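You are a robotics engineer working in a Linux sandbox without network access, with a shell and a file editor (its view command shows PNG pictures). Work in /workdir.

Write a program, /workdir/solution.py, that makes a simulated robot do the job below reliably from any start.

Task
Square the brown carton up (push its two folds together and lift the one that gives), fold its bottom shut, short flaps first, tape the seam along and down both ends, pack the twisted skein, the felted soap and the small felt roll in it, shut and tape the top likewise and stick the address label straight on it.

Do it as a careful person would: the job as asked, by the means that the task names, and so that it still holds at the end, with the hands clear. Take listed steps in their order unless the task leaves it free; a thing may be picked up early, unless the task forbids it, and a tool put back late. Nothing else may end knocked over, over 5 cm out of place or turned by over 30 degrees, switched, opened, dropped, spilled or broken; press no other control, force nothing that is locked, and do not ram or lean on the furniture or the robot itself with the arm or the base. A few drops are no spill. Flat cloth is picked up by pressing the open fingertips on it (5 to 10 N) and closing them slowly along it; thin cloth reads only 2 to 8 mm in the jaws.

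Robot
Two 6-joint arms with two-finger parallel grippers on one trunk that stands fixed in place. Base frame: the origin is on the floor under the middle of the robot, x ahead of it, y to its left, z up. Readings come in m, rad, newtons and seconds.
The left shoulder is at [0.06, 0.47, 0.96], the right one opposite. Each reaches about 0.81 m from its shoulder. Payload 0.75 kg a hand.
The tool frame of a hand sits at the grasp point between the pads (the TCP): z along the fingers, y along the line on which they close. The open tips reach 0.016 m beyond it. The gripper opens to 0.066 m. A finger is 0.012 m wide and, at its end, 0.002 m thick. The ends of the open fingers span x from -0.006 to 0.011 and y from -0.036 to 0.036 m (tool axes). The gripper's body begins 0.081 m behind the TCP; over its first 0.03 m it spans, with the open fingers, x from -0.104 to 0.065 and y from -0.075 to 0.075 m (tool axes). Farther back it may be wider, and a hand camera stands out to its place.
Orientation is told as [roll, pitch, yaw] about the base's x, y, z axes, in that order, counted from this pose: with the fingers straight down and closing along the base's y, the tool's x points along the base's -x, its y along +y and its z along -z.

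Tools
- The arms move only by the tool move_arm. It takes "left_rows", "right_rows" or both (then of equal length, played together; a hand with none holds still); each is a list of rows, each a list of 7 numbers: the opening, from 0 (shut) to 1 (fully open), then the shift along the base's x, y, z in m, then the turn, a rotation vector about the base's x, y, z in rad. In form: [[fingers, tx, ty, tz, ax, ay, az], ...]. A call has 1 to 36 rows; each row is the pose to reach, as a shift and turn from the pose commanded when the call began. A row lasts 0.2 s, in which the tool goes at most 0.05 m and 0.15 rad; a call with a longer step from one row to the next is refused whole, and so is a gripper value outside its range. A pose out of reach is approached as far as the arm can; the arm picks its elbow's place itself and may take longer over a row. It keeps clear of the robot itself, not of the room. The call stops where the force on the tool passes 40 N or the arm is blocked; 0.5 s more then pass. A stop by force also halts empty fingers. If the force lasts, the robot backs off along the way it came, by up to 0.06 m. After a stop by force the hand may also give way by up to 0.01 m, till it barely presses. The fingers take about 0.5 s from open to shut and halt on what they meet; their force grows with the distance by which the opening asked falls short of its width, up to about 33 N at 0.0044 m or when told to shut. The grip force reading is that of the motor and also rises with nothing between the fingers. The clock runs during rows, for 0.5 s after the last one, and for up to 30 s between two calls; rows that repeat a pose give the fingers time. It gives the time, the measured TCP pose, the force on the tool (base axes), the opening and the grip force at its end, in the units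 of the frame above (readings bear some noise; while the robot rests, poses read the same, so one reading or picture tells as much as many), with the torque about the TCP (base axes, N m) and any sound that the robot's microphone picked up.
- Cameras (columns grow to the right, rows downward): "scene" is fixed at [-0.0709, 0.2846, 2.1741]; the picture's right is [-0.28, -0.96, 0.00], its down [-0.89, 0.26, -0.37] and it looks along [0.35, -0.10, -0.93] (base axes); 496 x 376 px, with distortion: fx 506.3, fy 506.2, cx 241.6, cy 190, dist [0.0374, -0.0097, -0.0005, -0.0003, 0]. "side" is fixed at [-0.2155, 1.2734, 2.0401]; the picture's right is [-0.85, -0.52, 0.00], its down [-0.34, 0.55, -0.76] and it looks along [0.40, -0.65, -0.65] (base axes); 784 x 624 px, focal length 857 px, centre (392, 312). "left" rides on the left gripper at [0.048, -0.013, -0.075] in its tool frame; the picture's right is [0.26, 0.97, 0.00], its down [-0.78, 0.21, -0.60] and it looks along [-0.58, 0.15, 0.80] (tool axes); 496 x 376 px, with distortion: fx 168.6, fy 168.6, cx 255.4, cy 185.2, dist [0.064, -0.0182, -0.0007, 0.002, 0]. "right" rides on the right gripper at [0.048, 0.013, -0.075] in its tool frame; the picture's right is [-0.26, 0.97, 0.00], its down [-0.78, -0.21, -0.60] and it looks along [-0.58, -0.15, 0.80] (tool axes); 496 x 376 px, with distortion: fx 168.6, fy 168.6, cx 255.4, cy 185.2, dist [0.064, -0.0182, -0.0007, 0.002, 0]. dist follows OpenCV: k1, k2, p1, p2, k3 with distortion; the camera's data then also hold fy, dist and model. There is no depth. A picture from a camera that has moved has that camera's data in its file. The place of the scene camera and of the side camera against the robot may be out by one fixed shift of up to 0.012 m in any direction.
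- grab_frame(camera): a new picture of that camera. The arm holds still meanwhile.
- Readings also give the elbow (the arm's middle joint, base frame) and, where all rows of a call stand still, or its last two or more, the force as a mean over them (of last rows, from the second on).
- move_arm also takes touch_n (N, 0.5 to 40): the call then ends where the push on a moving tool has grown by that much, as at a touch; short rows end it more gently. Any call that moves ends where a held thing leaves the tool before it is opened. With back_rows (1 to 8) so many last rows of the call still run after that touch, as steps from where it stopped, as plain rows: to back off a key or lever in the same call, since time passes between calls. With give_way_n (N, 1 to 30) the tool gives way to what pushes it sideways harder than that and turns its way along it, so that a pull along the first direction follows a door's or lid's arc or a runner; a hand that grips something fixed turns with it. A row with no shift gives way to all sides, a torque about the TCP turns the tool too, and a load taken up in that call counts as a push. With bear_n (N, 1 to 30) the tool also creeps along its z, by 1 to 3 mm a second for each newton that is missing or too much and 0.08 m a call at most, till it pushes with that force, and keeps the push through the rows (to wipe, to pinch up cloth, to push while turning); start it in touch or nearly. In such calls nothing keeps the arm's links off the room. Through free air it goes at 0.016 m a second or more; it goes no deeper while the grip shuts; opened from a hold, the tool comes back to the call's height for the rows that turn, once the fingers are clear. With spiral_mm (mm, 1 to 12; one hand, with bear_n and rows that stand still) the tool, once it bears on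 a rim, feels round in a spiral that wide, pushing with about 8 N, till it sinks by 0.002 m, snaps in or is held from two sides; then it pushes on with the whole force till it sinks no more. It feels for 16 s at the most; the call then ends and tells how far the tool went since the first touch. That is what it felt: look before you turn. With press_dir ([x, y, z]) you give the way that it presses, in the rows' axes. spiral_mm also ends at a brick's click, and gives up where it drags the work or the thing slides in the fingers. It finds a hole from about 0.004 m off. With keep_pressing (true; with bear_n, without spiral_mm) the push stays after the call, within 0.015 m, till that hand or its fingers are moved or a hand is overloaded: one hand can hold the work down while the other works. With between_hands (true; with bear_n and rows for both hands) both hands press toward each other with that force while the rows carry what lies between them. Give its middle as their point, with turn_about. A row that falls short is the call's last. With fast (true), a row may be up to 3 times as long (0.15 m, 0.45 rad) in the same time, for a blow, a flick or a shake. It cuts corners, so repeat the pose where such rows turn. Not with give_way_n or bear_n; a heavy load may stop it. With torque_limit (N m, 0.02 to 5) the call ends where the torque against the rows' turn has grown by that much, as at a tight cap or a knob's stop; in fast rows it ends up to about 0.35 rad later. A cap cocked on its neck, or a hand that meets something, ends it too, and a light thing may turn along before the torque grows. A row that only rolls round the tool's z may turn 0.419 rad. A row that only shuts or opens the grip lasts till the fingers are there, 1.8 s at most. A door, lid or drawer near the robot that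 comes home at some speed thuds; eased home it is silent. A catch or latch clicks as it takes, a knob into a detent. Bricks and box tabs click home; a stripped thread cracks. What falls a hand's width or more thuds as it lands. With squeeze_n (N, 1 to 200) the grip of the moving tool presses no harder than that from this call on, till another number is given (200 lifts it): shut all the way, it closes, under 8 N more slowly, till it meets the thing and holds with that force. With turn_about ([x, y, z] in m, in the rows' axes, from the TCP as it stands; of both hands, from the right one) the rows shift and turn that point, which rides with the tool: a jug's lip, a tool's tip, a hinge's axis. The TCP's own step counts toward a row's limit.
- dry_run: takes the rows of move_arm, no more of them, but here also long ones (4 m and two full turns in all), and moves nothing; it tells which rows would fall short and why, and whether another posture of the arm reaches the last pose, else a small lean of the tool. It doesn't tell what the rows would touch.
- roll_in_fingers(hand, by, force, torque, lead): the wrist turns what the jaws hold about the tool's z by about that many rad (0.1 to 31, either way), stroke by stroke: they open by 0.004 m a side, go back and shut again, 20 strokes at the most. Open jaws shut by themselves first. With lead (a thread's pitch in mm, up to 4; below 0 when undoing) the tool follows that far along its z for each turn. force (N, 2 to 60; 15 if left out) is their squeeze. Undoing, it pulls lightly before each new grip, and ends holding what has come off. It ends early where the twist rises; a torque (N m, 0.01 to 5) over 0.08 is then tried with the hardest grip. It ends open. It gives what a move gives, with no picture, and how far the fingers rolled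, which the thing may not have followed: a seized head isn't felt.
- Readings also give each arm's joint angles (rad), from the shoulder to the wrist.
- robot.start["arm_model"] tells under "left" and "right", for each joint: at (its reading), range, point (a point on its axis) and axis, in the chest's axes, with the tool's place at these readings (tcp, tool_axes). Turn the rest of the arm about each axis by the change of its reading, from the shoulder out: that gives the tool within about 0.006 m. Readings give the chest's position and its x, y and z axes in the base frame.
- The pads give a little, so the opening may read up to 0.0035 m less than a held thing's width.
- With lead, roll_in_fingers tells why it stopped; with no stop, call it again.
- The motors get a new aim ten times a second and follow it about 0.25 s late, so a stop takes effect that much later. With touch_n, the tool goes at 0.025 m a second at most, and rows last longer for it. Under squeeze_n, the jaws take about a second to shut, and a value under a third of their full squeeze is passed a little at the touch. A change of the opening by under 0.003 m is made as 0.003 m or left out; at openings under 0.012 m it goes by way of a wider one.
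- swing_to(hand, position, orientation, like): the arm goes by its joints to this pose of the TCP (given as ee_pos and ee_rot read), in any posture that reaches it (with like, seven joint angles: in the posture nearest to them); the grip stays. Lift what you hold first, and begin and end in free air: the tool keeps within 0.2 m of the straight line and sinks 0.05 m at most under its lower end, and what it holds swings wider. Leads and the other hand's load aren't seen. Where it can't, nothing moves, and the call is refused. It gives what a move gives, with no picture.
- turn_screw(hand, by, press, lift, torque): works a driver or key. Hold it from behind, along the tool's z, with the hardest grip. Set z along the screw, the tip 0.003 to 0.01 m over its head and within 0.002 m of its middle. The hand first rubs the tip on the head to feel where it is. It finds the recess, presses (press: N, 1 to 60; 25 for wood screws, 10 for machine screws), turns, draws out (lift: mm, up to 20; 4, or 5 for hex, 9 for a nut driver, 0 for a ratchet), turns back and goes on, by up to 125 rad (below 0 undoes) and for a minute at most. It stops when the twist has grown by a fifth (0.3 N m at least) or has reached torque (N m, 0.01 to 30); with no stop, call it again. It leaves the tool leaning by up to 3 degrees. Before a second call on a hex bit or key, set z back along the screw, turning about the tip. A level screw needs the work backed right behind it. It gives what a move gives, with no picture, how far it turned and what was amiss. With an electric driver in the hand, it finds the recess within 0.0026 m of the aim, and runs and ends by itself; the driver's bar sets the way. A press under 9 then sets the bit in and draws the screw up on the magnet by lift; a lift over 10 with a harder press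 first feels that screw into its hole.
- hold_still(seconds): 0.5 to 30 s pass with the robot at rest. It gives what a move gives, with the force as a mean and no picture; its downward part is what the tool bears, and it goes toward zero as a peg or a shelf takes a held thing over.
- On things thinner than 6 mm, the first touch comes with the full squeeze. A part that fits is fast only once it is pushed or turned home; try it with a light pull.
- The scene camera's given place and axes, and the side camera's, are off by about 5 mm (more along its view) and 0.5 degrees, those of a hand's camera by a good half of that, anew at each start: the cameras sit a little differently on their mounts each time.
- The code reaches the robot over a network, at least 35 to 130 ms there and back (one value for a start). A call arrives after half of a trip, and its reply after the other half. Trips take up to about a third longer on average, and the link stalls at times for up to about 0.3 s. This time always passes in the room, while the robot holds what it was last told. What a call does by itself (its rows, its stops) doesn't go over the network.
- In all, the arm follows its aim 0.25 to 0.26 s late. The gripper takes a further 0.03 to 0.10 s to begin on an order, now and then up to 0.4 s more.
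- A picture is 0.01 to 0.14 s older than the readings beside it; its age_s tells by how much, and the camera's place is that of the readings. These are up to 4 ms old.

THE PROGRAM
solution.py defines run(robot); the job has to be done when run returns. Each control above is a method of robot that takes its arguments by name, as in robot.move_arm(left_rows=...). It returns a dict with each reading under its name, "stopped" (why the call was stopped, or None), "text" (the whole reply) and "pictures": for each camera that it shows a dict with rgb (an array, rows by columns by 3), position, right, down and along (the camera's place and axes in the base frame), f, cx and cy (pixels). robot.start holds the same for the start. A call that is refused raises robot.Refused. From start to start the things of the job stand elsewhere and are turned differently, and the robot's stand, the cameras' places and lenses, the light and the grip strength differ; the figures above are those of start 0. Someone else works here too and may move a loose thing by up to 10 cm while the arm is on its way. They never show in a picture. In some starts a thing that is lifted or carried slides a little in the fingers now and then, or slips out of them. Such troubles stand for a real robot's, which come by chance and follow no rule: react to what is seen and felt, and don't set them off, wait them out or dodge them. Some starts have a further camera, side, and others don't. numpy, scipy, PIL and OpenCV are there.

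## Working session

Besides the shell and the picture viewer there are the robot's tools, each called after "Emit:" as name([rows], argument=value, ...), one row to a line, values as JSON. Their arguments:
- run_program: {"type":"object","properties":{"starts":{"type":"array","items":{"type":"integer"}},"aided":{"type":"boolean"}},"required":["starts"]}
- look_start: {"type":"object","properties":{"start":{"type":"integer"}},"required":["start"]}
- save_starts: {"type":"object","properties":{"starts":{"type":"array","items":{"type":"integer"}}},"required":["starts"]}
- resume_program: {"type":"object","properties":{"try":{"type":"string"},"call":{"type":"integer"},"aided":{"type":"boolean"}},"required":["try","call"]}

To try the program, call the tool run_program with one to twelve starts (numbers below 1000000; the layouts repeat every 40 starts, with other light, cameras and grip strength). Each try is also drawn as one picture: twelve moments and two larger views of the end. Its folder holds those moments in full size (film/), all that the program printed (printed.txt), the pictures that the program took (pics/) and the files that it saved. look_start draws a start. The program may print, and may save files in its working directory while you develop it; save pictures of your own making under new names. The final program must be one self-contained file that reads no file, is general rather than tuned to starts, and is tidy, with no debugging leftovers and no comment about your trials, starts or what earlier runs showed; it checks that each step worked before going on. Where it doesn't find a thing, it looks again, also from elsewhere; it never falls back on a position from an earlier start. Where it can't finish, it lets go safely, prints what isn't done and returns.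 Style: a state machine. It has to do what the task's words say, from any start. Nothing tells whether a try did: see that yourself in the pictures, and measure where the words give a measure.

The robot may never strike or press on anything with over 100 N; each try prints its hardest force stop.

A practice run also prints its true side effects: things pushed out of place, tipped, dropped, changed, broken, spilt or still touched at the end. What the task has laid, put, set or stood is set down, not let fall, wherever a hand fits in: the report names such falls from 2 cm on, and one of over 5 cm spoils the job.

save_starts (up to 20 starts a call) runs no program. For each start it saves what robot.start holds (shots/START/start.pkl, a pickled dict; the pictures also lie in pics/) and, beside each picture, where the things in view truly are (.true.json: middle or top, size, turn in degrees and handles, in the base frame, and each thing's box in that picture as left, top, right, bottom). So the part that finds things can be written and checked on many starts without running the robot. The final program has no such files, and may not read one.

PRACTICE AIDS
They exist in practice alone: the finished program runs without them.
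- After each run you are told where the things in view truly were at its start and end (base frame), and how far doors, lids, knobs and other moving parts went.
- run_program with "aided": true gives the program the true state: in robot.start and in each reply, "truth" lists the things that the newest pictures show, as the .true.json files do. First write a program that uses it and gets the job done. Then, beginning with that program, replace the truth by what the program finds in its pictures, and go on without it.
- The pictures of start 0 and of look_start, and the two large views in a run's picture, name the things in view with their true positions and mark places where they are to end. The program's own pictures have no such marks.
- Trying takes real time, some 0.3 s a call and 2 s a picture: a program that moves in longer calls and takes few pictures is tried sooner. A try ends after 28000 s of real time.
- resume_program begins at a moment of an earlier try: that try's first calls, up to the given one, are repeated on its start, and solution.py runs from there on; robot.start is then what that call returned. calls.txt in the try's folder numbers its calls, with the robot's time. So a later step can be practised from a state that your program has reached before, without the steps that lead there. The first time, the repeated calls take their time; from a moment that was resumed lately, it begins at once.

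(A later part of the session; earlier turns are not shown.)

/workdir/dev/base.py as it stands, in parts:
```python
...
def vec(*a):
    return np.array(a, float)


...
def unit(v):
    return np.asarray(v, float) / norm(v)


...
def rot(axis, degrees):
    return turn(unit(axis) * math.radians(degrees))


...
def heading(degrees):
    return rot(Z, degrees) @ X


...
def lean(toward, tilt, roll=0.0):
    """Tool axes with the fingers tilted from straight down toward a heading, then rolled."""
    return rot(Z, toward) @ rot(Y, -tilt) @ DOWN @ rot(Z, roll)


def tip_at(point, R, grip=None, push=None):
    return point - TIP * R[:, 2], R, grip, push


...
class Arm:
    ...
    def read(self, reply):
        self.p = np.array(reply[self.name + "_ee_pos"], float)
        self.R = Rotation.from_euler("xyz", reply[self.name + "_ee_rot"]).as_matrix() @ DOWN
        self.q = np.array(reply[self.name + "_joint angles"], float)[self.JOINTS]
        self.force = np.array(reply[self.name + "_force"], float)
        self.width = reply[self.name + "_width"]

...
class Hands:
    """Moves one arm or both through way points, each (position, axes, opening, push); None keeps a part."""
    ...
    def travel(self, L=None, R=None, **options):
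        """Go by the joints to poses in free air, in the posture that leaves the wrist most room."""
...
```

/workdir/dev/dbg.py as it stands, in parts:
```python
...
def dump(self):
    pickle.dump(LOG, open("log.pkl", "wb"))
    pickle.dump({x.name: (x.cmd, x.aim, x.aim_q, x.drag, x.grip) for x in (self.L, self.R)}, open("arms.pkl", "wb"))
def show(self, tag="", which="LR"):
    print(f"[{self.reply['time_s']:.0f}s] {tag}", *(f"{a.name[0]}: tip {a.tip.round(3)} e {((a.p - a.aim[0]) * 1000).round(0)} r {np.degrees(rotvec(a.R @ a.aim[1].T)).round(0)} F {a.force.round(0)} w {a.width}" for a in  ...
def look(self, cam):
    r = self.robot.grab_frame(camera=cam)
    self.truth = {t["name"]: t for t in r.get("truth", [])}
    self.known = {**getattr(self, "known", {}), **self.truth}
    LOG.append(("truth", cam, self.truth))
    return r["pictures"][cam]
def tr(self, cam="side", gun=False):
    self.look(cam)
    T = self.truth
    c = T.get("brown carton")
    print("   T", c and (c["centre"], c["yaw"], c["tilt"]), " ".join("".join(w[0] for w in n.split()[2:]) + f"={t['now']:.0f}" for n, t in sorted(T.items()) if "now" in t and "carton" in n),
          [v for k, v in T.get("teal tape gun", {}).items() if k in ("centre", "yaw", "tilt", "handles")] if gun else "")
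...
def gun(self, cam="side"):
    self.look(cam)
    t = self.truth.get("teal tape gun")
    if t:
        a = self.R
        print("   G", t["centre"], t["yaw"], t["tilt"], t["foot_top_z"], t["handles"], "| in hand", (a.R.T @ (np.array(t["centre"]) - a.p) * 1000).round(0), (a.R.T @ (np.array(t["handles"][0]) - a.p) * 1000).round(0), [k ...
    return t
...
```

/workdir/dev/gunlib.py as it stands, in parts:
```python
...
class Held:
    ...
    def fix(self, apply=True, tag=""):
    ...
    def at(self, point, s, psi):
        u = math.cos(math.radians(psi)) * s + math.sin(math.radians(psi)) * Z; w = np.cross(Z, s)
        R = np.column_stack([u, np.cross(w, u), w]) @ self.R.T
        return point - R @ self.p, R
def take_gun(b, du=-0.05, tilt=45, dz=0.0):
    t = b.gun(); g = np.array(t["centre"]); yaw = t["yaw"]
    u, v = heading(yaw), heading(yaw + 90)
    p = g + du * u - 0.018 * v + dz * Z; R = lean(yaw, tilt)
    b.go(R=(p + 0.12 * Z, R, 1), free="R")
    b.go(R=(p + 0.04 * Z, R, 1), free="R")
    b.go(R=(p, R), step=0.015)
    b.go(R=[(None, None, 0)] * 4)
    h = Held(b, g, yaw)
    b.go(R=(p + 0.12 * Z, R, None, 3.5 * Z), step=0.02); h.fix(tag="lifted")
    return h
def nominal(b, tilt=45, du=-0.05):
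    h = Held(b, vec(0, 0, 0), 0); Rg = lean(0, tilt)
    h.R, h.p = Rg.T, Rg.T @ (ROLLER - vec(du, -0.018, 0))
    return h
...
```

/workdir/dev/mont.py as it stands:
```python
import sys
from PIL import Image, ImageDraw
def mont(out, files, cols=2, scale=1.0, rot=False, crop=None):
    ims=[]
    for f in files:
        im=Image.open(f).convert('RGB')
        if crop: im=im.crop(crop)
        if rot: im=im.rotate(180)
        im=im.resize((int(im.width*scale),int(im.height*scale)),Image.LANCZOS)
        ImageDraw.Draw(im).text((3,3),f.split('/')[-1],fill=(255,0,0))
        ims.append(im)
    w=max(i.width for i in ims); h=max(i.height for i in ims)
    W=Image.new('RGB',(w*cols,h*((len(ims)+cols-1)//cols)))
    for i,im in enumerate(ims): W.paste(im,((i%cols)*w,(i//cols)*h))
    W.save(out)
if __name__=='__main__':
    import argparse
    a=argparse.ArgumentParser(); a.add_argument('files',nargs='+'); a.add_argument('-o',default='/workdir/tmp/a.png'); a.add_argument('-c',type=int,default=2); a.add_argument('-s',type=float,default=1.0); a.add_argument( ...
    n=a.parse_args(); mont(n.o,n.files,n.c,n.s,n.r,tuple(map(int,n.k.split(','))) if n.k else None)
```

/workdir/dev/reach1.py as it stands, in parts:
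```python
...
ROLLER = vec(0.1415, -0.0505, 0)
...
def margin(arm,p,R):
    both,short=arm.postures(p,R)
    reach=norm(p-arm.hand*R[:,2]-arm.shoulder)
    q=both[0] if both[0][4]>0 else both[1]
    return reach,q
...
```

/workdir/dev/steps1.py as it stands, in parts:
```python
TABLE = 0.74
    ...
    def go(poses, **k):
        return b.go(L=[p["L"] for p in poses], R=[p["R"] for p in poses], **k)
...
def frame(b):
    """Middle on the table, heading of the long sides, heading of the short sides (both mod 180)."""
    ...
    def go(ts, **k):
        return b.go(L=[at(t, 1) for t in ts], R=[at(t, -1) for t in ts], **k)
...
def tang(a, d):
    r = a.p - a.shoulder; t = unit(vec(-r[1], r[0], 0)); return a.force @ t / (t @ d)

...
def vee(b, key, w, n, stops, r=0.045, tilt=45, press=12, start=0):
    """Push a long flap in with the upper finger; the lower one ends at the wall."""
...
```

View /workdir/tmp/a.png

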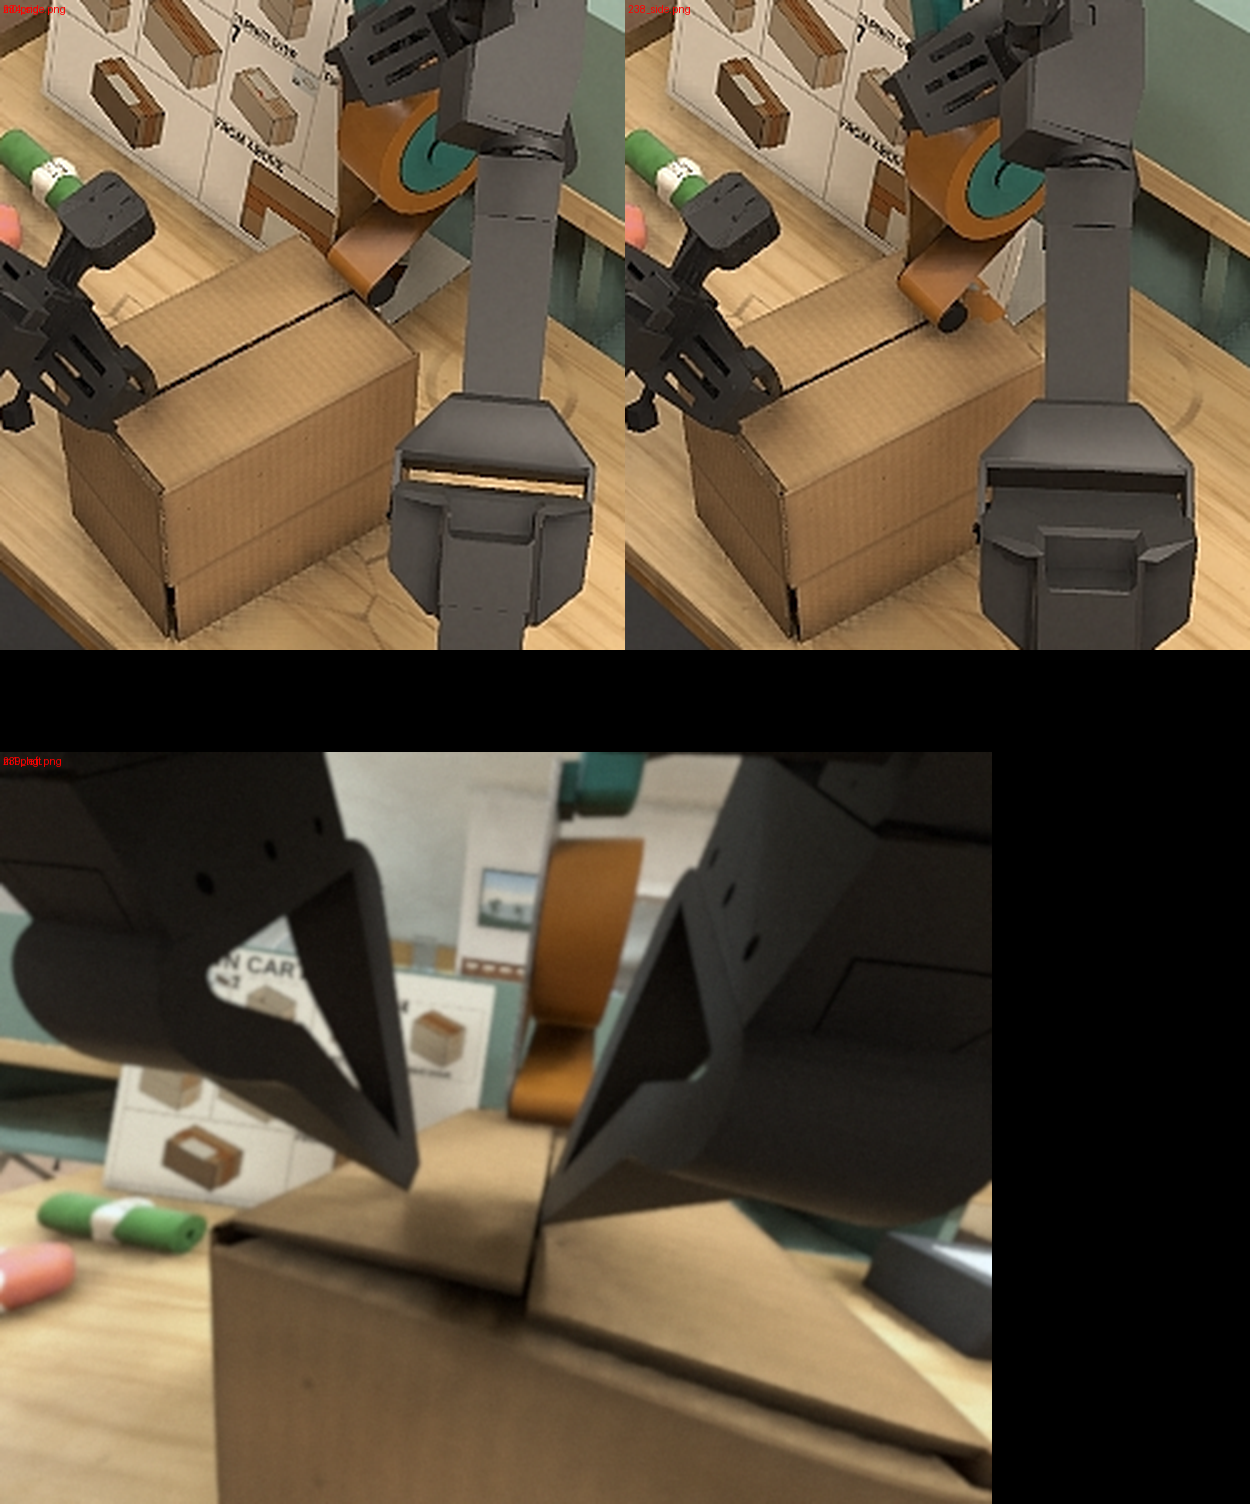

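```bash
cd /workdir/dev; tail -5 ../runs/043_start2/calls.txt; cat > e26.py <<'E'
def run(robot):
    b = Hands(robot); b.L.grip = 0.6; b.R.grip = 0; b.R.push = -2.5 * Z
    c, ya, yb = frame(b); print(c, ya, yb)
    s = heading(ya); n = heading(ya + 90); top = c + 0.1745 * Z
    h = nominal(b); h.fix()
    b.go(R=h.at(top + 0.012 * Z - 0.03 * s, s, -100), step=0.008); h.fix(False, "top"); b.tr()
    b.go(L=(b.L.p + 0.05 * Z - 0.05 * n, None, 1), free="L"); b.tr()
    vee(b, "L", c - 0.07 * n + 0.171 * Z - 0.03 * s, n, (90,), start=80, r=0.03)
    for x, psi in ((0.0, -115), (0.04, -135), (0.08, -150), (0.105, -160)):
        b.go(R=h.at(top + 0.012 * Z + x * s, s, psi), step=0.012); h.fix(True, f"{x}"); b.tr(); b.joints()
    edge = top + 0.107 * s
    b.go(R=[(*h.at(edge + 0.012 * d, s, -165), None, 3.5 * Z - 6 * d) for d in (Z, unit(2 * Z + s), unit(Z + s), unit(Z + 2 * s), s)], step=0.005); h.fix(True, "edge"); b.tr()
    for z in (-0.02, -0.05):
        b.go(R=h.at(edge + 0.012 * s + z * Z, s, -170), step=0.008); h.fix(False, f"{z}"); b.tr(); b.joints()
    b.look("scene")
    b.dump()
E
cat base.py dbg.py gunlib.py steps1.py e26.py > ../solution.py
```

```text
194 226.5 s grab_frame
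195 228.3 s move_arm
196 228.4 s grab_frame
197 228.5 s grab_frame
198 228.6 s grab_frame
```

Emit:
resume_program(try="043_start2", call=195, aided=true)

```text
start 2: the program ran to its end; ended at 256 s after 33 calls; force stops 1, the hardest at 40 N; side effects: order front bottom is still touched; order gun is still touched; picture: runs/044_start2/film.png
truly, at the start (base frame, m): brown carton middle [0.379, 0.138, 0.742], turned -82.0 degrees; twisted skein middle [0.294, 0.369, 0.758], turned -112.0 degrees; brown carton inside top [0.335, 0.132, 0.813], turned -82.0 degrees; felted soap middle [0.41, 0.369, 0.756], turned 144.0 degrees; small felt roll middle [0.496, 0.365, 0.759], turned -94.0 degrees; address label middle [0.541, -0.487, 0.815], turned -92.0 degrees; brown carton back bottom flap middle [0.312, -0.013, 0.751], turned to 0.0 degrees (shut 90.0, open 0.0); brown carton back wall middle [0.398, -0.001, 0.751], turned to 178.0 degrees (shut 90.0, open 0.0); leaflet middle [0.634, 0.27, 0.887], turned -90.0 degrees; brown carton left wall middle [0.374, 0.172, 0.748], turned to 2.0 degrees (shut 90.0, open 0.0); brown carton left top flap middle [0.456, 0.184, 0.748], turned to 0.0 degrees (shut 90.0, open 0.0); brown carton front bottom flap middle [0.293, 0.126, 0.742], turned to 0.0 degrees (shut 90.0, open 0.0); brown carton left bottom flap middle [0.292, 0.161, 0.748], turned to 0.0 degrees (shut 90.0, open 0.0); brown carton back top flap middle [0.483, 0.011, 0.751], turned to 0.0 degrees (shut 90.0, open 0.0); brown carton front top flap middle [0.464, 0.149, 0.742], turned to 0.0 degrees (shut 90.0, open 0.0); teal tape gun middle [0.481, -0.309, 0.769], turned -6.0 degrees
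truly, at the end (base frame, m): brown carton middle [0.387, 0.068, 0.861], turned 171.0 degrees; twisted skein middle [0.294, 0.369, 0.758], turned -112.0 degrees; brown carton inside top [0.376, -0.003, 0.906], turned 171.0 degrees; felted soap middle [0.41, 0.369, 0.756], turned 144.0 degrees; small felt roll middle [0.496, 0.365, 0.759], turned -94.0 degrees; address label middle [0.541, -0.487, 0.815], turned -92.0 degrees; brown carton front bottom flap middle [0.382, 0.032, 0.912], turned to 90.5 degrees (shut 90.0, open 0.0); teal tape gun middle [0.131, 0.08, 0.969], turned 9.0 degrees; brown carton left bottom flap middle [0.446, -0.013, 0.906], turned to 93.0 degrees (shut 90.0, open 0.0); brown carton left wall middle [0.481, -0.019, 0.861], turned to 89.0 degrees (shut 90.0, open 0.0); brown carton front top flap middle [0.387, 0.07, 0.775], turned to -4.6 degrees (shut 90.0, open 0.0); brown carton right bottom flap middle [0.303, 0.007, 0.899], turned to 104.5 degrees (shut 90.0, open 0.0); brown carton back bottom flap middle [0.368, -0.046, 0.933], turned to 53.8 degrees (shut 90.0, open 0.0); brown carton back wall middle [0.363, -0.074, 0.861], turned to 91.0 degrees (shut 90.0, open 0.0); brown carton right wall middle [0.269, 0.013, 0.861], turned to 89.0 degrees (shut 90.0, open 0.0); brown carton back top flap middle [0.364, -0.071, 0.775], turned to 5.4 degrees (shut 90.0, open 0.0)
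truly, parts that move: brown carton back bottom flap turns from 90 (shut) to 0 (open) degrees: 0 at the start, 0 to 90.4 on the way, 53.8 at the end; brown carton back wall turns from 90 (shut) to 0 (open) degrees: 178 at the start, 90.9 to 178 on the way, 91 at the end; brown carton left wall turns from 90 (shut) to 0 (open) degrees: 2 at the start, 2 to 89.1 on the way, 89 at the end; brown carton left top flap turns from 90 (shut) to 0 (open) degrees: 0 at the start, 0 to 0 on the way, 0 at the end; brown carton front bottom flap turns from 90 (shut) to 0 (open) degrees: 0 at the start, 0 to 90.5 on the way, 90.5 at the end; brown carton left bottom flap turns from 90 (shut) to 0 (open) degrees: 0 at the start, 0 to 93 on the way, 93 at the end; brown carton back top flap turns from 90 (shut) to 0 (open) degrees: 0 at the start, 0 to 5.6 on the way, 5.4 at the end; brown carton front top flap turns from 90 (shut) to 0 (open) degrees: 0 at the start, -4.8 to 0.9 on the way, -4.6 at the end
1.05 0.12 1.44 0.07 0.73 2.62]
  REACH right short by 0.065 going to [0.227 0.028 1.087] q [ 1.43  0.08  1.68 -0.86  0.67  3.05]
  TEXT heard: rip
   0.04 roller [0.361 0.013 0.961] off(uvw) [-6.  6. -6.] rot [-0.  1.  0.] yaw -6.0 tilt 81 z [0.941, 1.221] F [ 1.  0. -2.] w 0.0219 []
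   T ([0.387, 0.068, 0.861], 171.0, 90) bbf=54 btf=6 bw=91 fbf=90 ftf=-5 lbf=93 lw=89 rbf=104 rtf=0 rw=89 
   q [ 0.58  0.53  1.57  0.95  0.94 -0.14] [ 1.42  0.06  1.69 -0.83  0.66  3.05]
  REACH right short by 0.145 going to [0.153 0.038 1.045] q [ 1.69  0.2   1.76 -1.31  0.9   3.05]
   0.08 roller [0.331 0.026 1.009] off(uvw) [-2.  6.  3.] rot [ 0. -0. -1.] yaw 0.0 tilt 63 z [0.987, 1.148] F [ 0. -3. -3.] w 0.0219 []
   T ([0.387, 0.068, 0.861], 171.0, 90) bbf=54 btf=6 bw=91 fbf=90 ftf=-5 lbf=93 lw=89 rbf=104 rtf=0 rw=89 
   q [ 0.58  0.53  1.57  0.95  0.94 -0.14] [ 1.69  0.17  1.78 -1.27  0.88  3.03]
  REACH right short by 0.171 going to [0.109 0.048 1.01 ] q [ 1.82  0.35  1.76 -1.49  1.08  3.05]
   0.105 roller [0.292 0.045 1.028] off(uvw) [1. 6. 4.] rot [ 0. -0.  0.] yaw 4.0 tilt 56 z [0.95, 1.138] F [ 2. -7. -4.] w 0.0219 []
   T ([0.387, 0.068, 0.861], 171.0, 90) bbf=54 btf=6 bw=91 fbf=90 ftf=-5 lbf=93 lw=89 rbf=104 rtf=0 rw=89 
   q [ 0.58  0.53  1.57  0.95  0.94 -0.14] [ 1.82  0.31  1.78 -1.45  1.06  3.04]
  REACH right short by 0.185 going to [0.087 0.054 0.979] q [ 1.87  0.45  1.74 -1.55  1.15  3.05]
   edge roller [0.288 0.049 1.034] off(uvw) [1. 2. 2.] rot [ 0. -0.  0.] yaw 4.0 tilt 54 z [0.917, 1.138] F [ 2. -7. -3.] w 0.0219 []
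   T ([0.387, 0.068, 0.861], 171.0, 90) bbf=54 btf=6 bw=91 fbf=90 ftf=-5 lbf=93 lw=89 rbf=104 rtf=0 rw=89 
  REACH right short by 0.200 going to [0.082 0.056 0.943] q [ 1.89  0.56  1.74 -1.63  1.21  3.05]
   -0.02 roller [0.28  0.056 1.021] off(uvw) [-0.  0.  1.] rot [-0.  0. -1.] yaw 7.0 tilt 51 z [0.875, 1.119] F [ 2. -5. -1.] w 0.0219 []
   T ([0.387, 0.068, 0.861], 171.0, 90) bbf=54 btf=5 bw=91 fbf=90 ftf=-5 lbf=93 lw=89 rbf=104 rtf=0 rw=89 
   q [ 0.58  0.53  1.57  0.95  0.94 -0.14] [ 1.85  0.5   1.78 -1.61  1.19  3.04]
  REACH right short by 0.215 going to [0.082 0.056 0.913] q [ 1.89  0.63  1.74 -1.65  1.22  3.05]
   -0.05 roller [0.277 0.065 1.001] off(uvw) [0. 3. 1.] rot [-0.  0. -0.] yaw 9.0 tilt 49 z [0.844, 1.093] F [-0.  2. -2.] w 0.0219 []
   T ([0.387, 0.068, 0.861], 171.0, 90) bbf=54 btf=5 bw=91 fbf=90 ftf=-5 lbf=93 lw=89 rbf=104 rtf=0 rw=89 
   q [ 0.58  0.53  1.57  0.95  0.94 -0.14] [ 1.85  0.57  1.78 -1.64  1.2   3.04]
```

```bash
cd /workdir; head -22 runs/044_start2/printed.txt; ls runs/044_start2/pics | grep png | tr '\n' ' '; P=runs/044_start2/pics; python3 dev/mont.py -s 2 -c 3 -k 270,180,520,440 $(ls $P/*side.png | sed -n '4p;5p;6p;8p;10p;20p')
```

```text
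[0.3764 0.0063 0.74  ] 170.0 -100.9
    roller [0.44  0.003 0.93 ] off(uvw) [ 9. 18.  1.] rot [ 0. -1.  6.] yaw -10.0 tilt 90 z [0.916, 1.236] F [13. 11.  3.] w 0.0219 []
   top roller [0.407 0.001 0.929] off(uvw) [-1.  0. -3.] rot [-0.  1.  0.] yaw -8.0 tilt 90 z [0.915, 1.24] F [10.  9.  2.] w 0.0219 []
   T ([0.39, 0.077, 0.861], 170.0, 90) bbf=89 btf=0 bw=91 fbf=87 ftf=0 lbf=93 rbf=104 rtf=0 rw=89 
   T ([0.387, 0.075, 0.861], 171.0, 90) bbf=87 bw=91 fbf=87 ftf=1 lbf=93 lw=89 rbf=104 rtf=0 rw=89 
   q [ 0.49  0.39  1.59  0.86  1.07 -0.08] [0.8  0.32 1.11 0.44 1.02 2.42]
[238s] 90 -3.3 l: tip [0.417 0.066 0.887] e [ 0.  2. -4.] r [-0.  0. -0.] F [ 1.  2. 15.] w 0.066
   T ([0.387, 0.067, 0.861], 171.0, 90) bbf=86 btf=6 bw=91 fbf=87 ftf=-5 lbf=93 lw=89 rbf=104 rw=89 
  TEXT heard: snap
   0.0 roller [0.371 0.01  0.932] off(uvw) [-7. -0. -6.] rot [-0.  2. -0.] yaw -8.0 tilt 90 z [0.917, 1.248] F [ 5.  9. -0.] w 0.0219 []
   T ([0.387, 0.067, 0.861], 171.0, 90) bbf=84 btf=6 bw=91 fbf=87 ftf=-5 lbf=93 lw=89 rbf=104 rtf=0 rw=89 
   q [ 0.58  0.52  1.57  0.95  0.94 -0.14] [1.05 0.12 1.44 0.07 0.73 2.62]
  REACH right short by 0.065 going to [0.227 0.028 1.087] q [ 1.43  0.08  1.68 -0.86  0.67  3.05]
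  TEXT heard: rip
   0.04 roller [0.361 0.013 0.961] off(uvw) [-6.  6. -6.] rot [-0.  1.  0.] yaw -6.0 tilt 81 z [0.941, 1.221] F [ 1.  0. -2.] w 0.0219 []
   T ([0.387, 0.068, 0.861], 171.0, 90) bbf=54 btf=6 bw=91 fbf=90 ftf=-5 lbf=93 lw=89 rbf=104 rtf=0 rw=89 
   q [ 0.58  0.53  1.57  0.95  0.94 -0.14] [ 1.42  0.06  1.69 -0.83  0.66  3.05]
  REACH right short by 0.145 going to [0.153 0.038 1.045] q [ 1.69  0.2   1.76 -1.31  0.9   3.05]
   0.08 roller [0.331 0.026 1.009] off(uvw) [-2.  6.  3.] rot [ 0. -0. -1.] yaw 0.0 tilt 63 z [0.987, 1.148] F [ 0. -3. -3.] w 0.0219 []
   T ([0.387, 0.068, 0.861], 171.0, 90) bbf=54 btf=6 bw=91 fbf=90 ftf=-5 lbf=93 lw=89 rbf=104 rtf=0 rw=89 
   q [ 0.58  0.53  1.57  0.95  0.94 -0.14] [ 1.69  0.17  1.78 -1.27  0.88  3.03]
  REACH right short by 0.171 going to [0.109 0.048 1.01 ] q [ 1.82  0.35  1.76 -1.49  1.08  3.05]
239_side.png 240_side.png 242_side.png 243_side.png 245_side.png 249_side.png 251_side.png 252_side.png 255_side.png 256_side.png 258_side.png 259_side.png 261_side.png 262_side.png 264_side.png 265_side.png 268_side.png 269_side.png 271_side.png 272_side.png 273_scene.png 
```

View /workdir/tmp/a.png

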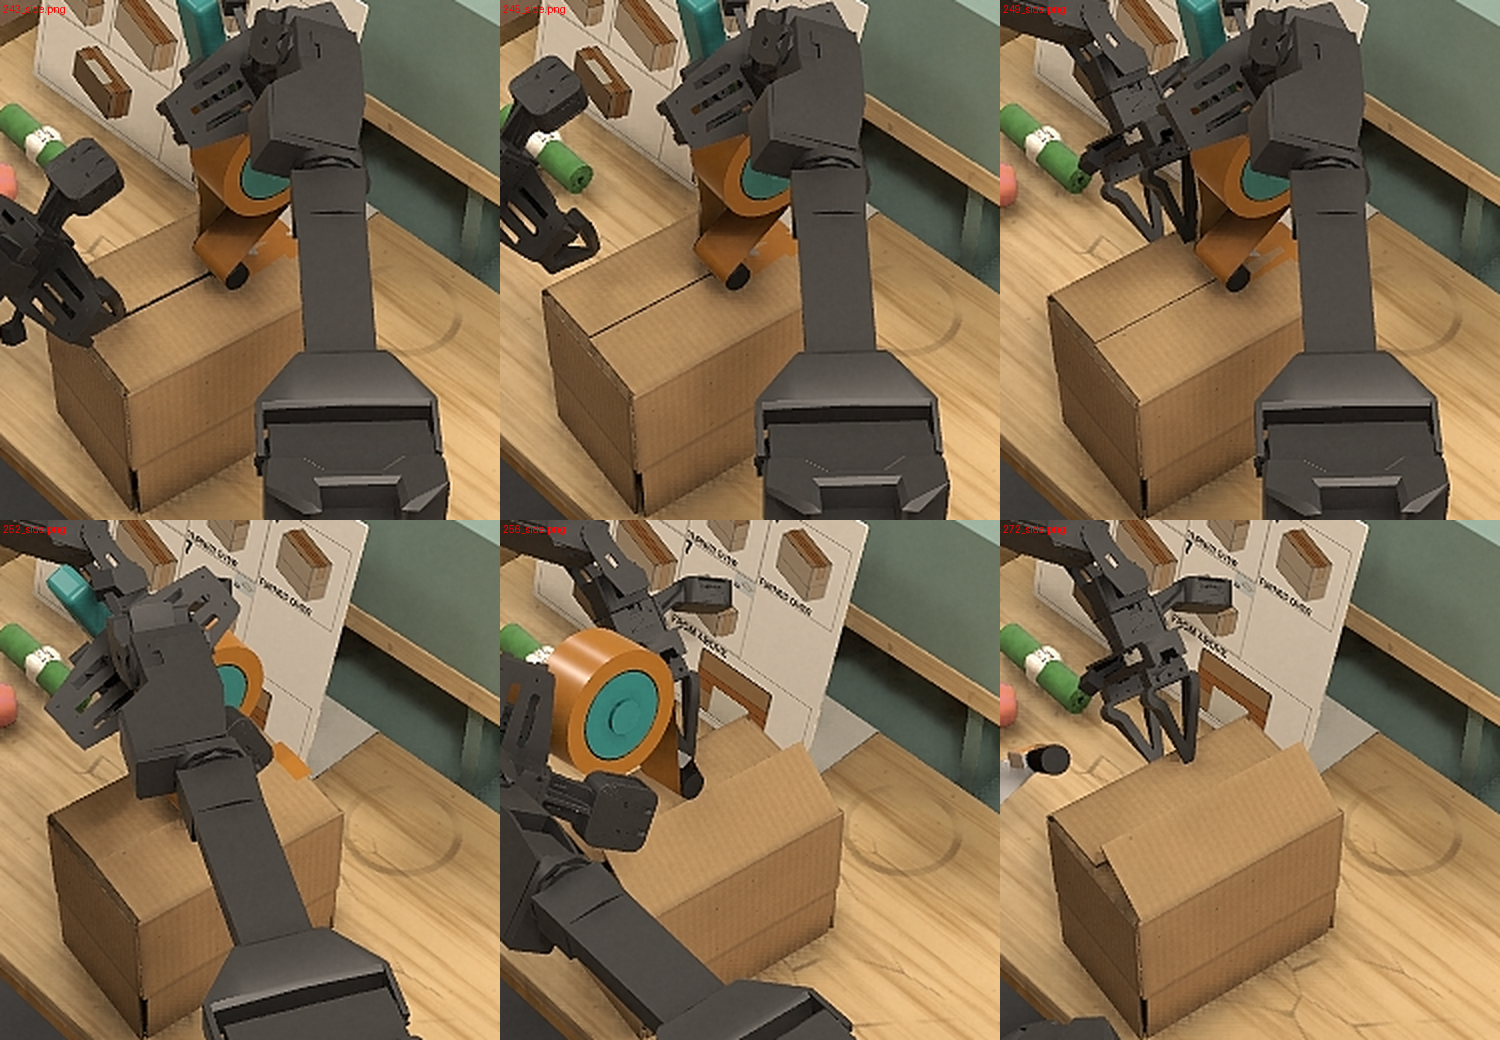

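```bash
cd /workdir/dev; cat > reach2.py <<'E'
exec(open('reach1.py').read().split("if __name__")[0])
def gunpose(point,s,psi,tilt=45,du=-0.05,roll=180):
    Rg=lean(0,tilt,roll); p=vec(du,-0.018,0)
    hR=Rg.T; hp=Rg.T@(ROLLER-p)
    u = math.cos(math.radians(psi)) * s + math.sin(math.radians(psi)) * Z; w = np.cross(Z, s)
    R = np.column_stack([u, np.cross(w, u), w]) @ hR.T
    return point - R @ hp, R
for tilt in (35,):
  for zt in (0.9145,0.8445):
    for c,az in (((0.378,0.01),-9),((0.38,0.02),-25),((0.38,0.06),-25),((0.40,0.04),-30),((0.36,0.02),-20)):
        s=heading(az+180); top=vec(*c,zt)
        print('tilt',tilt,'c',c,'az',az,'zt',zt)
        out=[]
        for name,pt,psis in (('far-hi',top-0.135*s+0.02*Z,(-95,)),('far',top-0.119*s-0.05*Z,(-90,)),('top0',top-0.1*s+0.012*Z,(-95,-135)),('top1',top+0.1*s+0.012*Z,(-95,-135)),('near',top+0.119*s-0.05*Z,(-150,-180))):
            out+=[f"{name}{psi}: {margin(A,*gunpose(pt,s,psi,tilt))[0]:.2f} {margin(A,*gunpose(pt,s,psi,tilt))[1][3:].round(1)}" for psi in psis]
        print('   ',*out[:4]); print('   ',*out[4:])
E
python3 reach2.py
```

```text
tilt 35 c (0.378, 0.01) az -9 zt 0.9145
    far-hi-95: 0.59 [ 0.7  1.2 -0.9] far-90: 0.57 [ 0.8  1.  -1.1] top0-95: 0.57 [ 0.7  1.  -1. ] top0-135: 0.44 [-0.5  0.2 -0.4]
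    top1-95: 0.48 [ 0.5  0.6 -0.7] top1-135: 0.42 [-1.3  0.6  0.6] near-150: 0.39 [-1.8  0.9  1.1] near-180: 0.41 [-2.   1.3  1. ]
tilt 35 c (0.38, 0.02) az -25 zt 0.9145
    far-hi-95: 0.55 [ 0.5  0.8 -0.7] far-90: 0.52 [ 0.7  0.7 -0.9] top0-95: 0.53 [ 0.5  0.7 -0.7] top0-135: 0.46 [-1.1  0.5  0.4]
    top1-95: 0.50 [-0.1  0.6  0.1] top1-135: 0.51 [-1.2  0.9  0.6] near-150: 0.51 [-1.4  1.1  0.8] near-180: 0.54 [-1.7  1.3  0.6]
tilt 35 c (0.38, 0.06) az -25 zt 0.9145
    far-hi-95: 0.57 [ 0.4  0.9 -0.6] far-90: 0.54 [ 0.6  0.7 -0.8] top0-95: 0.56 [ 0.4  0.8 -0.5] top0-135: 0.50 [-1.1  0.5  0.3]
    top1-95: 0.53 [-0.2  0.6  0.1] top1-135: 0.55 [-1.1  1.   0.5] near-150: 0.55 [-1.4  1.1  0.6] near-180: 0.58 [-1.7  1.3  0.4]
tilt 35 c (0.4, 0.04) az -30 zt 0.9145
    far-hi-95: 0.56 [ 0.4  0.8 -0.6] far-90: 0.53 [ 0.6  0.6 -0.7] top0-95: 0.54 [ 0.3  0.7 -0.5] top0-135: 0.50 [-1.1  0.6  0.4]
    top1-95: 0.53 [-0.2  0.7  0.2] top1-135: 0.55 [-1.1  1.   0.5] near-150: 0.56 [-1.4  1.1  0.6] near-180: 0.59 [-1.6  1.3  0.3]
tilt 35 c (0.36, 0.02) az -20 zt 0.9145
    far-hi-95: 0.55 [ 0.6  0.9 -0.8] far-90: 0.52 [ 0.7  0.7 -1. ] top0-95: 0.53 [ 0.5  0.8 -0.8] top0-135: 0.45 [-1.1  0.4  0.4]
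    top1-95: 0.48 [-0.   0.6 -0.1] top1-135: 0.48 [-1.2  0.9  0.6] near-150: 0.48 [-1.5  1.   0.8] near-180: 0.51 [-1.8  1.3  0.7]
tilt 35 c (0.378, 0.01) az -9 zt 0.8445
    far-hi-95: 0.56 [ 0.8  0.9 -1.1] far-90: 0.55 [ 0.9  0.9 -1.3] top0-95: 0.54 [ 0.8  0.8 -1.2] top0-135: 0.41 [-2.4  0.1  1.6]
    top1-95: 0.44 [ 0.7  0.4 -0.9] top1-135: 0.39 [-1.6  0.6  1. ] near-150: 0.38 [-1.9  0.9  1.3] near-180: 0.43 [-2.   1.4  1.2]
tilt 35 c (0.38, 0.02) az -25 zt 0.8445
    far-hi-95: 0.52 [ 0.6  0.6 -0.9] far-90: 0.50 [ 0.9  0.5 -1.1] top0-95: 0.50 [ 0.6  0.5 -0.9] top0-135: 0.44 [-1.6  0.4  0.9]
    top1-95: 0.46 [-0.2  0.4  0.1] top1-135: 0.49 [-1.3  0.9  0.8] near-150: 0.50 [-1.5  1.1  0.9] near-180: 0.55 [-1.7  1.4  0.7]
tilt 35 c (0.38, 0.06) az -25 zt 0.8445
    far-hi-95: 0.54 [ 0.5  0.6 -0.8] far-90: 0.52 [ 0.8  0.5 -1. ] top0-95: 0.52 [ 0.5  0.6 -0.7] top0-135: 0.47 [-1.4  0.5  0.7]
    top1-95: 0.50 [-0.2  0.4  0.2] top1-135: 0.52 [-1.2  0.9  0.7] near-150: 0.54 [-1.5  1.1  0.8] near-180: 0.59 [-1.7  1.3  0.5]
tilt 35 c (0.4, 0.04) az -30 zt 0.8445
    far-hi-95: 0.53 [ 0.5  0.6 -0.7] far-90: 0.51 [ 0.8  0.5 -1. ] top0-95: 0.51 [ 0.4  0.5 -0.6] top0-135: 0.47 [-1.4  0.5  0.8]
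    top1-95: 0.50 [-0.4  0.4  0.3] top1-135: 0.53 [-1.2  0.9  0.7] near-150: 0.56 [-1.4  1.1  0.7] near-180: 0.61 [-1.7  1.3  0.4]
tilt 35 c (0.36, 0.02) az -20 zt 0.8445
    far-hi-95: 0.52 [ 0.7  0.7 -1. ] far-90: 0.50 [ 0.9  0.6 -1.2] top0-95: 0.50 [ 0.7  0.6 -1. ] top0-135: 0.42 [-1.7  0.4  0.9]
    top1-95: 0.45 [-0.   0.3 -0.1] top1-135: 0.46 [-1.4  0.8  0.9] near-150: 0.47 [-1.6  1.   1. ] near-180: 0.52 [-1.8  1.4  0.8]
```

```bash
cd /workdir/dev; cat e22.py; sed -n '120,128p' ../runs/039_start2/calls.txt; tail -12 ../runs/039_start2/printed.txt | cut -c1-220
```

```text
def run(robot):
    b = Hands(robot); b.L.grip = 0; b.R.grip = 0.5
    b.go(R=(b.R.p - 0.003 * Z, None, None, -15 * Z)); b.show("press"); b.tr()
    let_go(b, "L", 0.06)
    c, ya, yb = frame(b); print(c, ya, yb); b.tr()
    n = heading(ya + 90)
    push_long(b, "L", c - 0.07 * n + 0.171 * Z, n, (20, 45, 70, 90))
    b.go(L=(b.L.p + 0.09 * Z - 0.03 * n,), R=(b.R.p + 0.09 * Z + 0.03 * n, None, None, 0 * Z), free="LR"); b.tr()
    b.go(R=(b.R.p - 0.12 * Y,), free="R")
    c, ya, yb = frame(b); print(c, ya, yb); a = heading(ya + 180)
    R = lean(azimuth(a), 40)
    def at(z, grip, f=0):
        return tip_at(c - 0.06 * a + (0.175 + z) * Z, R, grip, -f * Z)
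    b.travel(L=at(0.09, 1)); b.joints(); b.go(L=at(0.05, 1), free="L")
    for z, g, f in ((0.025, 1, 3), (0.01, 1, 8), (0, 1, 15), (0, 0.6, 15), (0, 0.6, 20)):
        b.go(L=at(z, g, f), step=0.008); b.show((z, g, f), "L"); b.tr()
    b.dump()
120 152.6 s grab_frame
121 154.0 s move_arm
122 154.0 s grab_frame
123 155.4 s move_arm
124 155.5 s grab_frame
125 156.7 s move_arm
126 156.8 s grab_frame
   q [0.87 0.6  1.   0.   1.54 0.7 ] [ 0.72  0.18  1.51 -0.11  1.3   0.68]
[0.3694 0.0065 0.74  ] 171.0 -101.8
   T ([0.384, 0.077, 0.866], 171.0, 90) bbf=-1 bw=93 fbf=-0 ftf=1 lbf=93 ltf=-0 lw=87 rbf=104 rtf=0 rw=87 
   q [0.87 0.61 0.99 0.   1.55 0.7 ] [ 0.6  -0.06  2.04  1.1   0.73 -1.53]
[152s] 20 -3.5 r: tip [ 0.369 -0.057  0.963] e [ 8. -8. -1.] r [-0. -0. -1.] F [ -6. -10.   2.] w 0.033
   T ([0.387, 0.081, 0.866], 171.0, 88) bbf=10 btf=1 bw=93 fbf=3 ftf=0 lbf=93 ltf=-0 lw=87 rbf=104 rw=87 
[154s] 45 -6.8 r: tip [ 0.377 -0.038  0.954] e [ 13. -10.   1.] r [ 0. -0. -2.] F [ -6. -13.   4.] w 0.033
   T ([0.402, 0.095, 0.864], 170.0, 90) bbf=21 btf=1 bw=93 fbf=4 ftf=3 lbf=93 lw=87 rbf=104 rtf=0 rw=87 
[155s] 70 -5.8 r: tip [ 0.378 -0.02   0.942] e [11. -7.  8.] r [ 1. -0. -2.] F [ -6. -12.   8.] w 0.0331
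   T ([0.405, 0.097, 0.862], 168.0, 90) bbf=51 btf=2 bw=93 fbf=4 ftf=2 lbf=93 lw=87 rbf=104 rtf=0 rw=87 
[157s] 90 0.8 r: tip [ 0.367 -0.006  0.925] e [-0.  3.  9.] r [ 1.  0. -0.] F [-0. -0.  8.] w 0.0329
   T ([0.394, 0.085, 0.862], 171.0, 90) bbf=91 btf=10 bw=91 fbf=1 ftf=2 lbf=93 lw=89 rbf=104 rtf=0 rw=89 
```

```bash
cd /workdir/dev; python3 - <<'E'
s=open('gunlib.py').read()
s=s.replace("def take_gun(b, du=-0.05, tilt=45, dz=0.0):","def take_gun(b, du=-0.05, tilt=35, dz=0.0, roll=180):")
s=s.replace("R = lean(yaw, tilt)\n    b.go(R=(p + 0.12 * Z, R, 1), free=\"R\")","R = lean(yaw, tilt, roll)\n    b.travel(R=(p + 0.12 * Z, R, 1)); b.joints()")
s=s.replace("def nominal(b, tilt=45, du=-0.05):","def nominal(b, tilt=35, du=-0.05, roll=180):").replace("Rg = lean(0, tilt)","Rg = lean(0, tilt, roll)")
open('gunlib.py','w').write(s)
E
cat >> steps1.py <<'E'

def straddle(b, c, ya):
    s = heading(ya); n = heading(ya + 90); w = c - 0.07 * n + 0.171 * Z + 0.065 * s
    R = lean(ya + 180, 35)
    def at(th):
        t = math.radians(th); r = np.interp(th, [0, 90], [0.055, 0.048]); g = np.interp(th, [30, 90], [1, 0.6])
        return tip_at(w + (r * math.sin(t) - 0.002 * math.cos(t) + 0.033 * g) * n + (r * math.cos(t) + 0.003 * math.sin(t)) * Z, R, g, np.interp(th, [0, 20, 60, 90], [0, 1, 1, 1]) * 6 * math.cos(t) * n - np.interp(th, [0, 60, 90], [0, 6, 16]) * Z)
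    b.go(L=[(b.L.aim[0], None, 1, 0 * Z)] * 3)
    b.go(L=at(0), free="L"); b.show("0", "L"); b.tr()
    for ts in ((10, 20, 30, 45), (55, 65, 75, 85, 90)):
        b.go(L=[at(t) for t in ts], step=0.01); b.show(ts[-1], "L"); b.tr()
E
cat > e27.py <<'E'
def run(robot):
    b = Hands(robot); b.L.grip = 0; b.R.grip = 0.5
    b.go(R=(b.R.p + 0.07 * Z - 0.09 * Y,), free="R")
    c, ya, yb = frame(b); print(c, ya, yb); b.tr()
    p, R = b.L.aim; goal = vec(0.37, 0.02, TABLE); angle = 155 - ya
    b.go(L=[(c + (goal - c) * k + rot(Z, angle * k) @ (p - c) + np.interp(k, [0, 0.2, 0.8, 1], [0.01, 0.02, 0.02, 0]) * Z, rot(Z, angle * k) @ R) for k in np.linspace(0, 1, 6)], step=0.02); b.joints()
    b.go(L=(None, None, None, -4 * Z))
    c, ya, yb = frame(b); print(c, ya, yb); b.tr()
    n = heading(ya - 90)
    vee(b, "R", c - 0.07 * n + 0.171 * Z - 0.02 * heading(ya), n, (90,), start=40)
    c, ya, yb = frame(b); print(c, ya, yb)
    straddle(b, c, ya)
    b.go(R=(b.R.aim[0] + 0.08 * Z - 0.06 * n, None, None, 0 * Z), free="R"); b.show("alone", "L"); b.tr()
    h = take_gun(b)
    b.look("right")
    b.dump()
E
cat base.py dbg.py gunlib.py steps1.py e27.py > ../solution.py
```

```text
(no output)
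```

Emit:
resume_program(try="039_start2", call=125, aided=true)

```text
start 2: the program crashed; ended at 180 s after 22 calls; force stops 0; side effects: order back bottom is still touched; order front bottom is still touched; picture: runs/045_start2/film.png
truly, at the start (base frame, m): brown carton middle [0.379, 0.138, 0.742], turned -82.0 degrees; twisted skein middle [0.294, 0.369, 0.758], turned -112.0 degrees; brown carton inside top [0.335, 0.132, 0.813], turned -82.0 degrees; felted soap middle [0.41, 0.369, 0.756], turned 144.0 degrees; small felt roll middle [0.496, 0.365, 0.759], turned -94.0 degrees; address label middle [0.541, -0.487, 0.815], turned -92.0 degrees; brown carton back bottom flap middle [0.312, -0.013, 0.751], turned to 0.0 degrees (shut 90.0, open 0.0); brown carton back wall middle [0.398, -0.001, 0.751], turned to 178.0 degrees (shut 90.0, open 0.0); leaflet middle [0.634, 0.27, 0.887], turned -90.0 degrees; brown carton left wall middle [0.374, 0.172, 0.748], turned to 2.0 degrees (shut 90.0, open 0.0); brown carton left top flap middle [0.456, 0.184, 0.748], turned to 0.0 degrees (shut 90.0, open 0.0); brown carton front bottom flap middle [0.293, 0.126, 0.742], turned to 0.0 degrees (shut 90.0, open 0.0); brown carton left bottom flap middle [0.292, 0.161, 0.748], turned to 0.0 degrees (shut 90.0, open 0.0); brown carton back top flap middle [0.483, 0.011, 0.751], turned to 0.0 degrees (shut 90.0, open 0.0); brown carton front top flap middle [0.464, 0.149, 0.742], turned to 0.0 degrees (shut 90.0, open 0.0); teal tape gun middle [0.481, -0.309, 0.769], turned -6.0 degrees
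truly, at the end (base frame, m): brown carton middle [0.402, 0.078, 0.861], turned 155.0 degrees; twisted skein middle [0.294, 0.369, 0.758], turned -112.0 degrees; brown carton inside top [0.372, 0.013, 0.906], turned 155.0 degrees; felted soap middle [0.41, 0.369, 0.756], turned 144.0 degrees; small felt roll middle [0.496, 0.365, 0.759], turned -94.0 degrees; address label middle [0.541, -0.487, 0.815], turned -92.0 degrees; brown carton right bottom flap middle [0.303, 0.043, 0.899], turned to 104.5 degrees (shut 90.0, open 0.0); brown carton right wall middle [0.272, 0.058, 0.861], turned to 87.2 degrees (shut 90.0, open 0.0); brown carton back bottom flap middle [0.351, -0.017, 0.912], turned to 90.6 degrees (shut 90.0, open 0.0); brown carton front bottom flap middle [0.387, 0.046, 0.912], turned to 90.5 degrees (shut 90.0, open 0.0); brown carton back wall middle [0.336, -0.05, 0.861], turned to 92.8 degrees (shut 90.0, open 0.0); brown carton left bottom flap middle [0.435, -0.014, 0.906], turned to 93.9 degrees (shut 90.0, open 0.0); brown carton right top flap middle [0.272, 0.059, 0.779], turned to 0.0 degrees (shut 90.0, open 0.0); brown carton front top flap middle [0.402, 0.079, 0.775], turned to -1.8 degrees (shut 90.0, open 0.0); brown carton back top flap middle [0.337, -0.048, 0.775], turned to 3.4 degrees (shut 90.0, open 0.0); brown carton left top flap middle [0.466, -0.031, 0.779], turned to -0.0 degrees (shut 90.0, open 0.0)
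truly, parts that move: brown carton back bottom flap turns from 90 (shut) to 0 (open) degrees: 0 at the start, 0 to 90.8 on the way, 90.6 at the end; brown carton back wall turns from 90 (shut) to 0 (open) degrees: 178 at the start, 91.4 to 178 on the way, 92.8 at the end; brown carton left wall turns from 90 (shut) to 0 (open) degrees: 2 at the start, 2 to 2 on the way, 2 at the end; brown carton left top flap turns from 90 (shut) to 0 (open) degrees: 0 at the start, 0 to 0 on the way, -0 at the end; brown carton front bottom flap turns from 90 (shut) to 0 (open) degrees: 0 at the start, 0 to 90.5 on the way, 90.5 at the end; brown carton left bottom flap turns from 90 (shut) to 0 (open) degrees: 0 at the start, 0 to 93.9 on the way, 93.9 at the end; brown carton back top flap turns from 90 (shut) to 0 (open) degrees: 0 at the start, -1.2 to 9.1 on the way, 3.4 at the end; brown carton front top flap turns from 90 (shut) to 0 (open) degrees: 0 at the start, -1.8 to 2.7 on the way, -1.8 at the end
[0.3751 0.0082 0.74  ] 171.0 -100.40000000000002
   T ([0.388, 0.079, 0.862], 171.0, 90) bbf=44 btf=2 bw=91 fbf=1 ftf=1 lbf=93 ltf=-0 rbf=104 rtf=0 rw=89 
   q [ 0.85  0.65  0.92 -0.    1.58  0.4 ] [ 0.62  0.07  2.03  1.21  0.67 -1.65]
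[0.3696 0.0157 0.74  ] 156.0 -116.80000000000001
   T ([0.402, 0.08, 0.861], 156.0, 90) bbf=44 btf=1 bw=93 fbf=0 ftf=1 lbf=93 ltf=-0 rbf=104 rtf=0 rw=87 
   q [ 0.85  0.65  0.94 -0.    1.57  0.4 ] [ 0.81 -0.01  2.05  0.64  0.43  0.72]
[171s] 90 -0.9 r: tip [ 0.369 -0.039  0.889] e [ 1. -1. -2.] r [ 0.  1. -1.] F [-2. -3. 17.] w 0.066
   T ([0.404, 0.083, 0.861], 155.0, 90) bbf=91 btf=-1 bw=93 fbf=0 ftf=2 lbf=93 ltf=-0 rbf=104 rtf=0 rw=87 
[0.3705 0.0193 0.74  ] 155.0 -117.8
[174s] 0 l: tip [0.325 0.076 0.959] e [-3. -6. -7.] r [ 0.  1. -0.] F [ 4. -7.  0.] w 0.066
   T ([0.404, 0.083, 0.861], 155.0, 90) bbf=91 btf=-1 bw=93 fbf=1 ftf=3 lbf=93 ltf=-0 rbf=104 rtf=0 rw=87 
[176s] 45 l: tip [0.312 0.05  0.947] e [-2. -2. -3.] r [ 1. -0. -1.] F [-1. 10.  5.] w 0.06
   T ([0.404, 0.083, 0.861], 155.0, 90) bbf=91 btf=-1 bw=93 fbf=49 ftf=3 lbf=94 ltf=-0 rbf=104 rtf=0 rw=87 
[178s] 90 l: tip [0.308 0.044 0.919] e [-4. -4.  5.] r [ 0. -1. -1.] F [-5.  2. 36.] w 0.0414
   T ([0.404, 0.083, 0.861], 155.0, 90) bbf=91 btf=-1 bw=93 fbf=90 ftf=2 lbf=94 ltf=-0 rbf=104 rtf=0 rw=87 
[180s] alone l: tip [0.306 0.041 0.919] e [-7. -8.  5.] r [-0. -1. -2.] F [-2. -1. 31.] w 0.039
   T ([0.402, 0.078, 0.861], 155.0, 90) bbf=91 btf=3 bw=93 fbf=90 ftf=-2 lbf=94 ltf=-0 rbf=104 rtf=0 rw=87 
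Traceback (most recent call last):
  File "solution.py", line 571, in run
    h = take_gun(b)
  File "solution.py", line 353, in take_gun
    t = b.gun(); g = np.array(t["centre"]); yaw = t["yaw"]
                              ~^^^^^^^^^^
TypeError: 'NoneType' object is not subscriptable
```

```bash
cd /workdir/dev; tail -3 ../runs/045_start2/calls.txt; python3 - <<'E'
s=open('gunlib.py').read()
s=s.replace('t = b.gun(); g','t = b.gun() or b.gun("scene") or b.gun("right"); g')
open('gunlib.py','w').write(s)
E
cat > e28.py <<'E'
def run(robot):
    b = Hands(robot); b.L.grip = 0.6
    b.go(L=(b.L.p + 0.0035 * Z,)); b.show("ease"); b.tr()
    c, ya, yb = frame(b); print(c, ya, yb)
    s = heading(ya); n = heading(ya + 90); top = c + 0.1745 * Z
    h = take_gun(b); b.look("right")
    far = top - 0.119 * s
    b.go(R=(b.R.aim[0] + 0.08 * Z,), free="R")
    b.travel(R=h.at(far - 0.025 * s - 0.03 * Z + 0.16 * n, s, -90)); b.joints(); h.fix(tag="beside")
    b.go(R=h.at(far - 0.02 * s - 0.05 * Z + 0.03 * n, s, -90), free="R"); h.fix(tag="near wall")
    b.go(R=h.at(far - 0.01 * s - 0.055 * Z, s, -90), free="R"); h.fix(tag="near wall"); b.joints()
    b.go(R=(*h.at(far - 0.055 * Z, s, -90), None, 3.5 * Z + 3 * s), step=0.005); h.fix(False, f"pressed {tang(b.R, s):.1f}"); b.tr()
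    for z in (-0.035, -0.015):
        b.go(R=h.at(far + z * Z, s, -90), step=0.005); h.fix(False, f"{z} {tang(b.R, s):.1f}"); b.tr()
    edge = top - 0.107 * s
    b.go(R=[(*h.at(edge + 0.012 * d, s, -90), None, 3.5 * Z - (3 + 5 * d[2]) * d) for d in (-s, unit(Z - 2 * s), unit(Z - s), unit(2 * Z - s), Z)], step=0.005); h.fix(False, "edge"); b.tr()
    b.go(R=h.at(edge + 0.012 * Z + 0.04 * s, s, -90), step=0.008); h.fix(False, f"top {tang(b.R, s):.1f}"); b.tr(); b.look("left"); b.look("right"); b.look("scene")
    b.dump()
E
cat base.py dbg.py gunlib.py steps1.py e28.py > ../solution.py
```

```text
145 180.0 s move_arm
146 180.1 s grab_frame
147 180.2 s grab_frame
```

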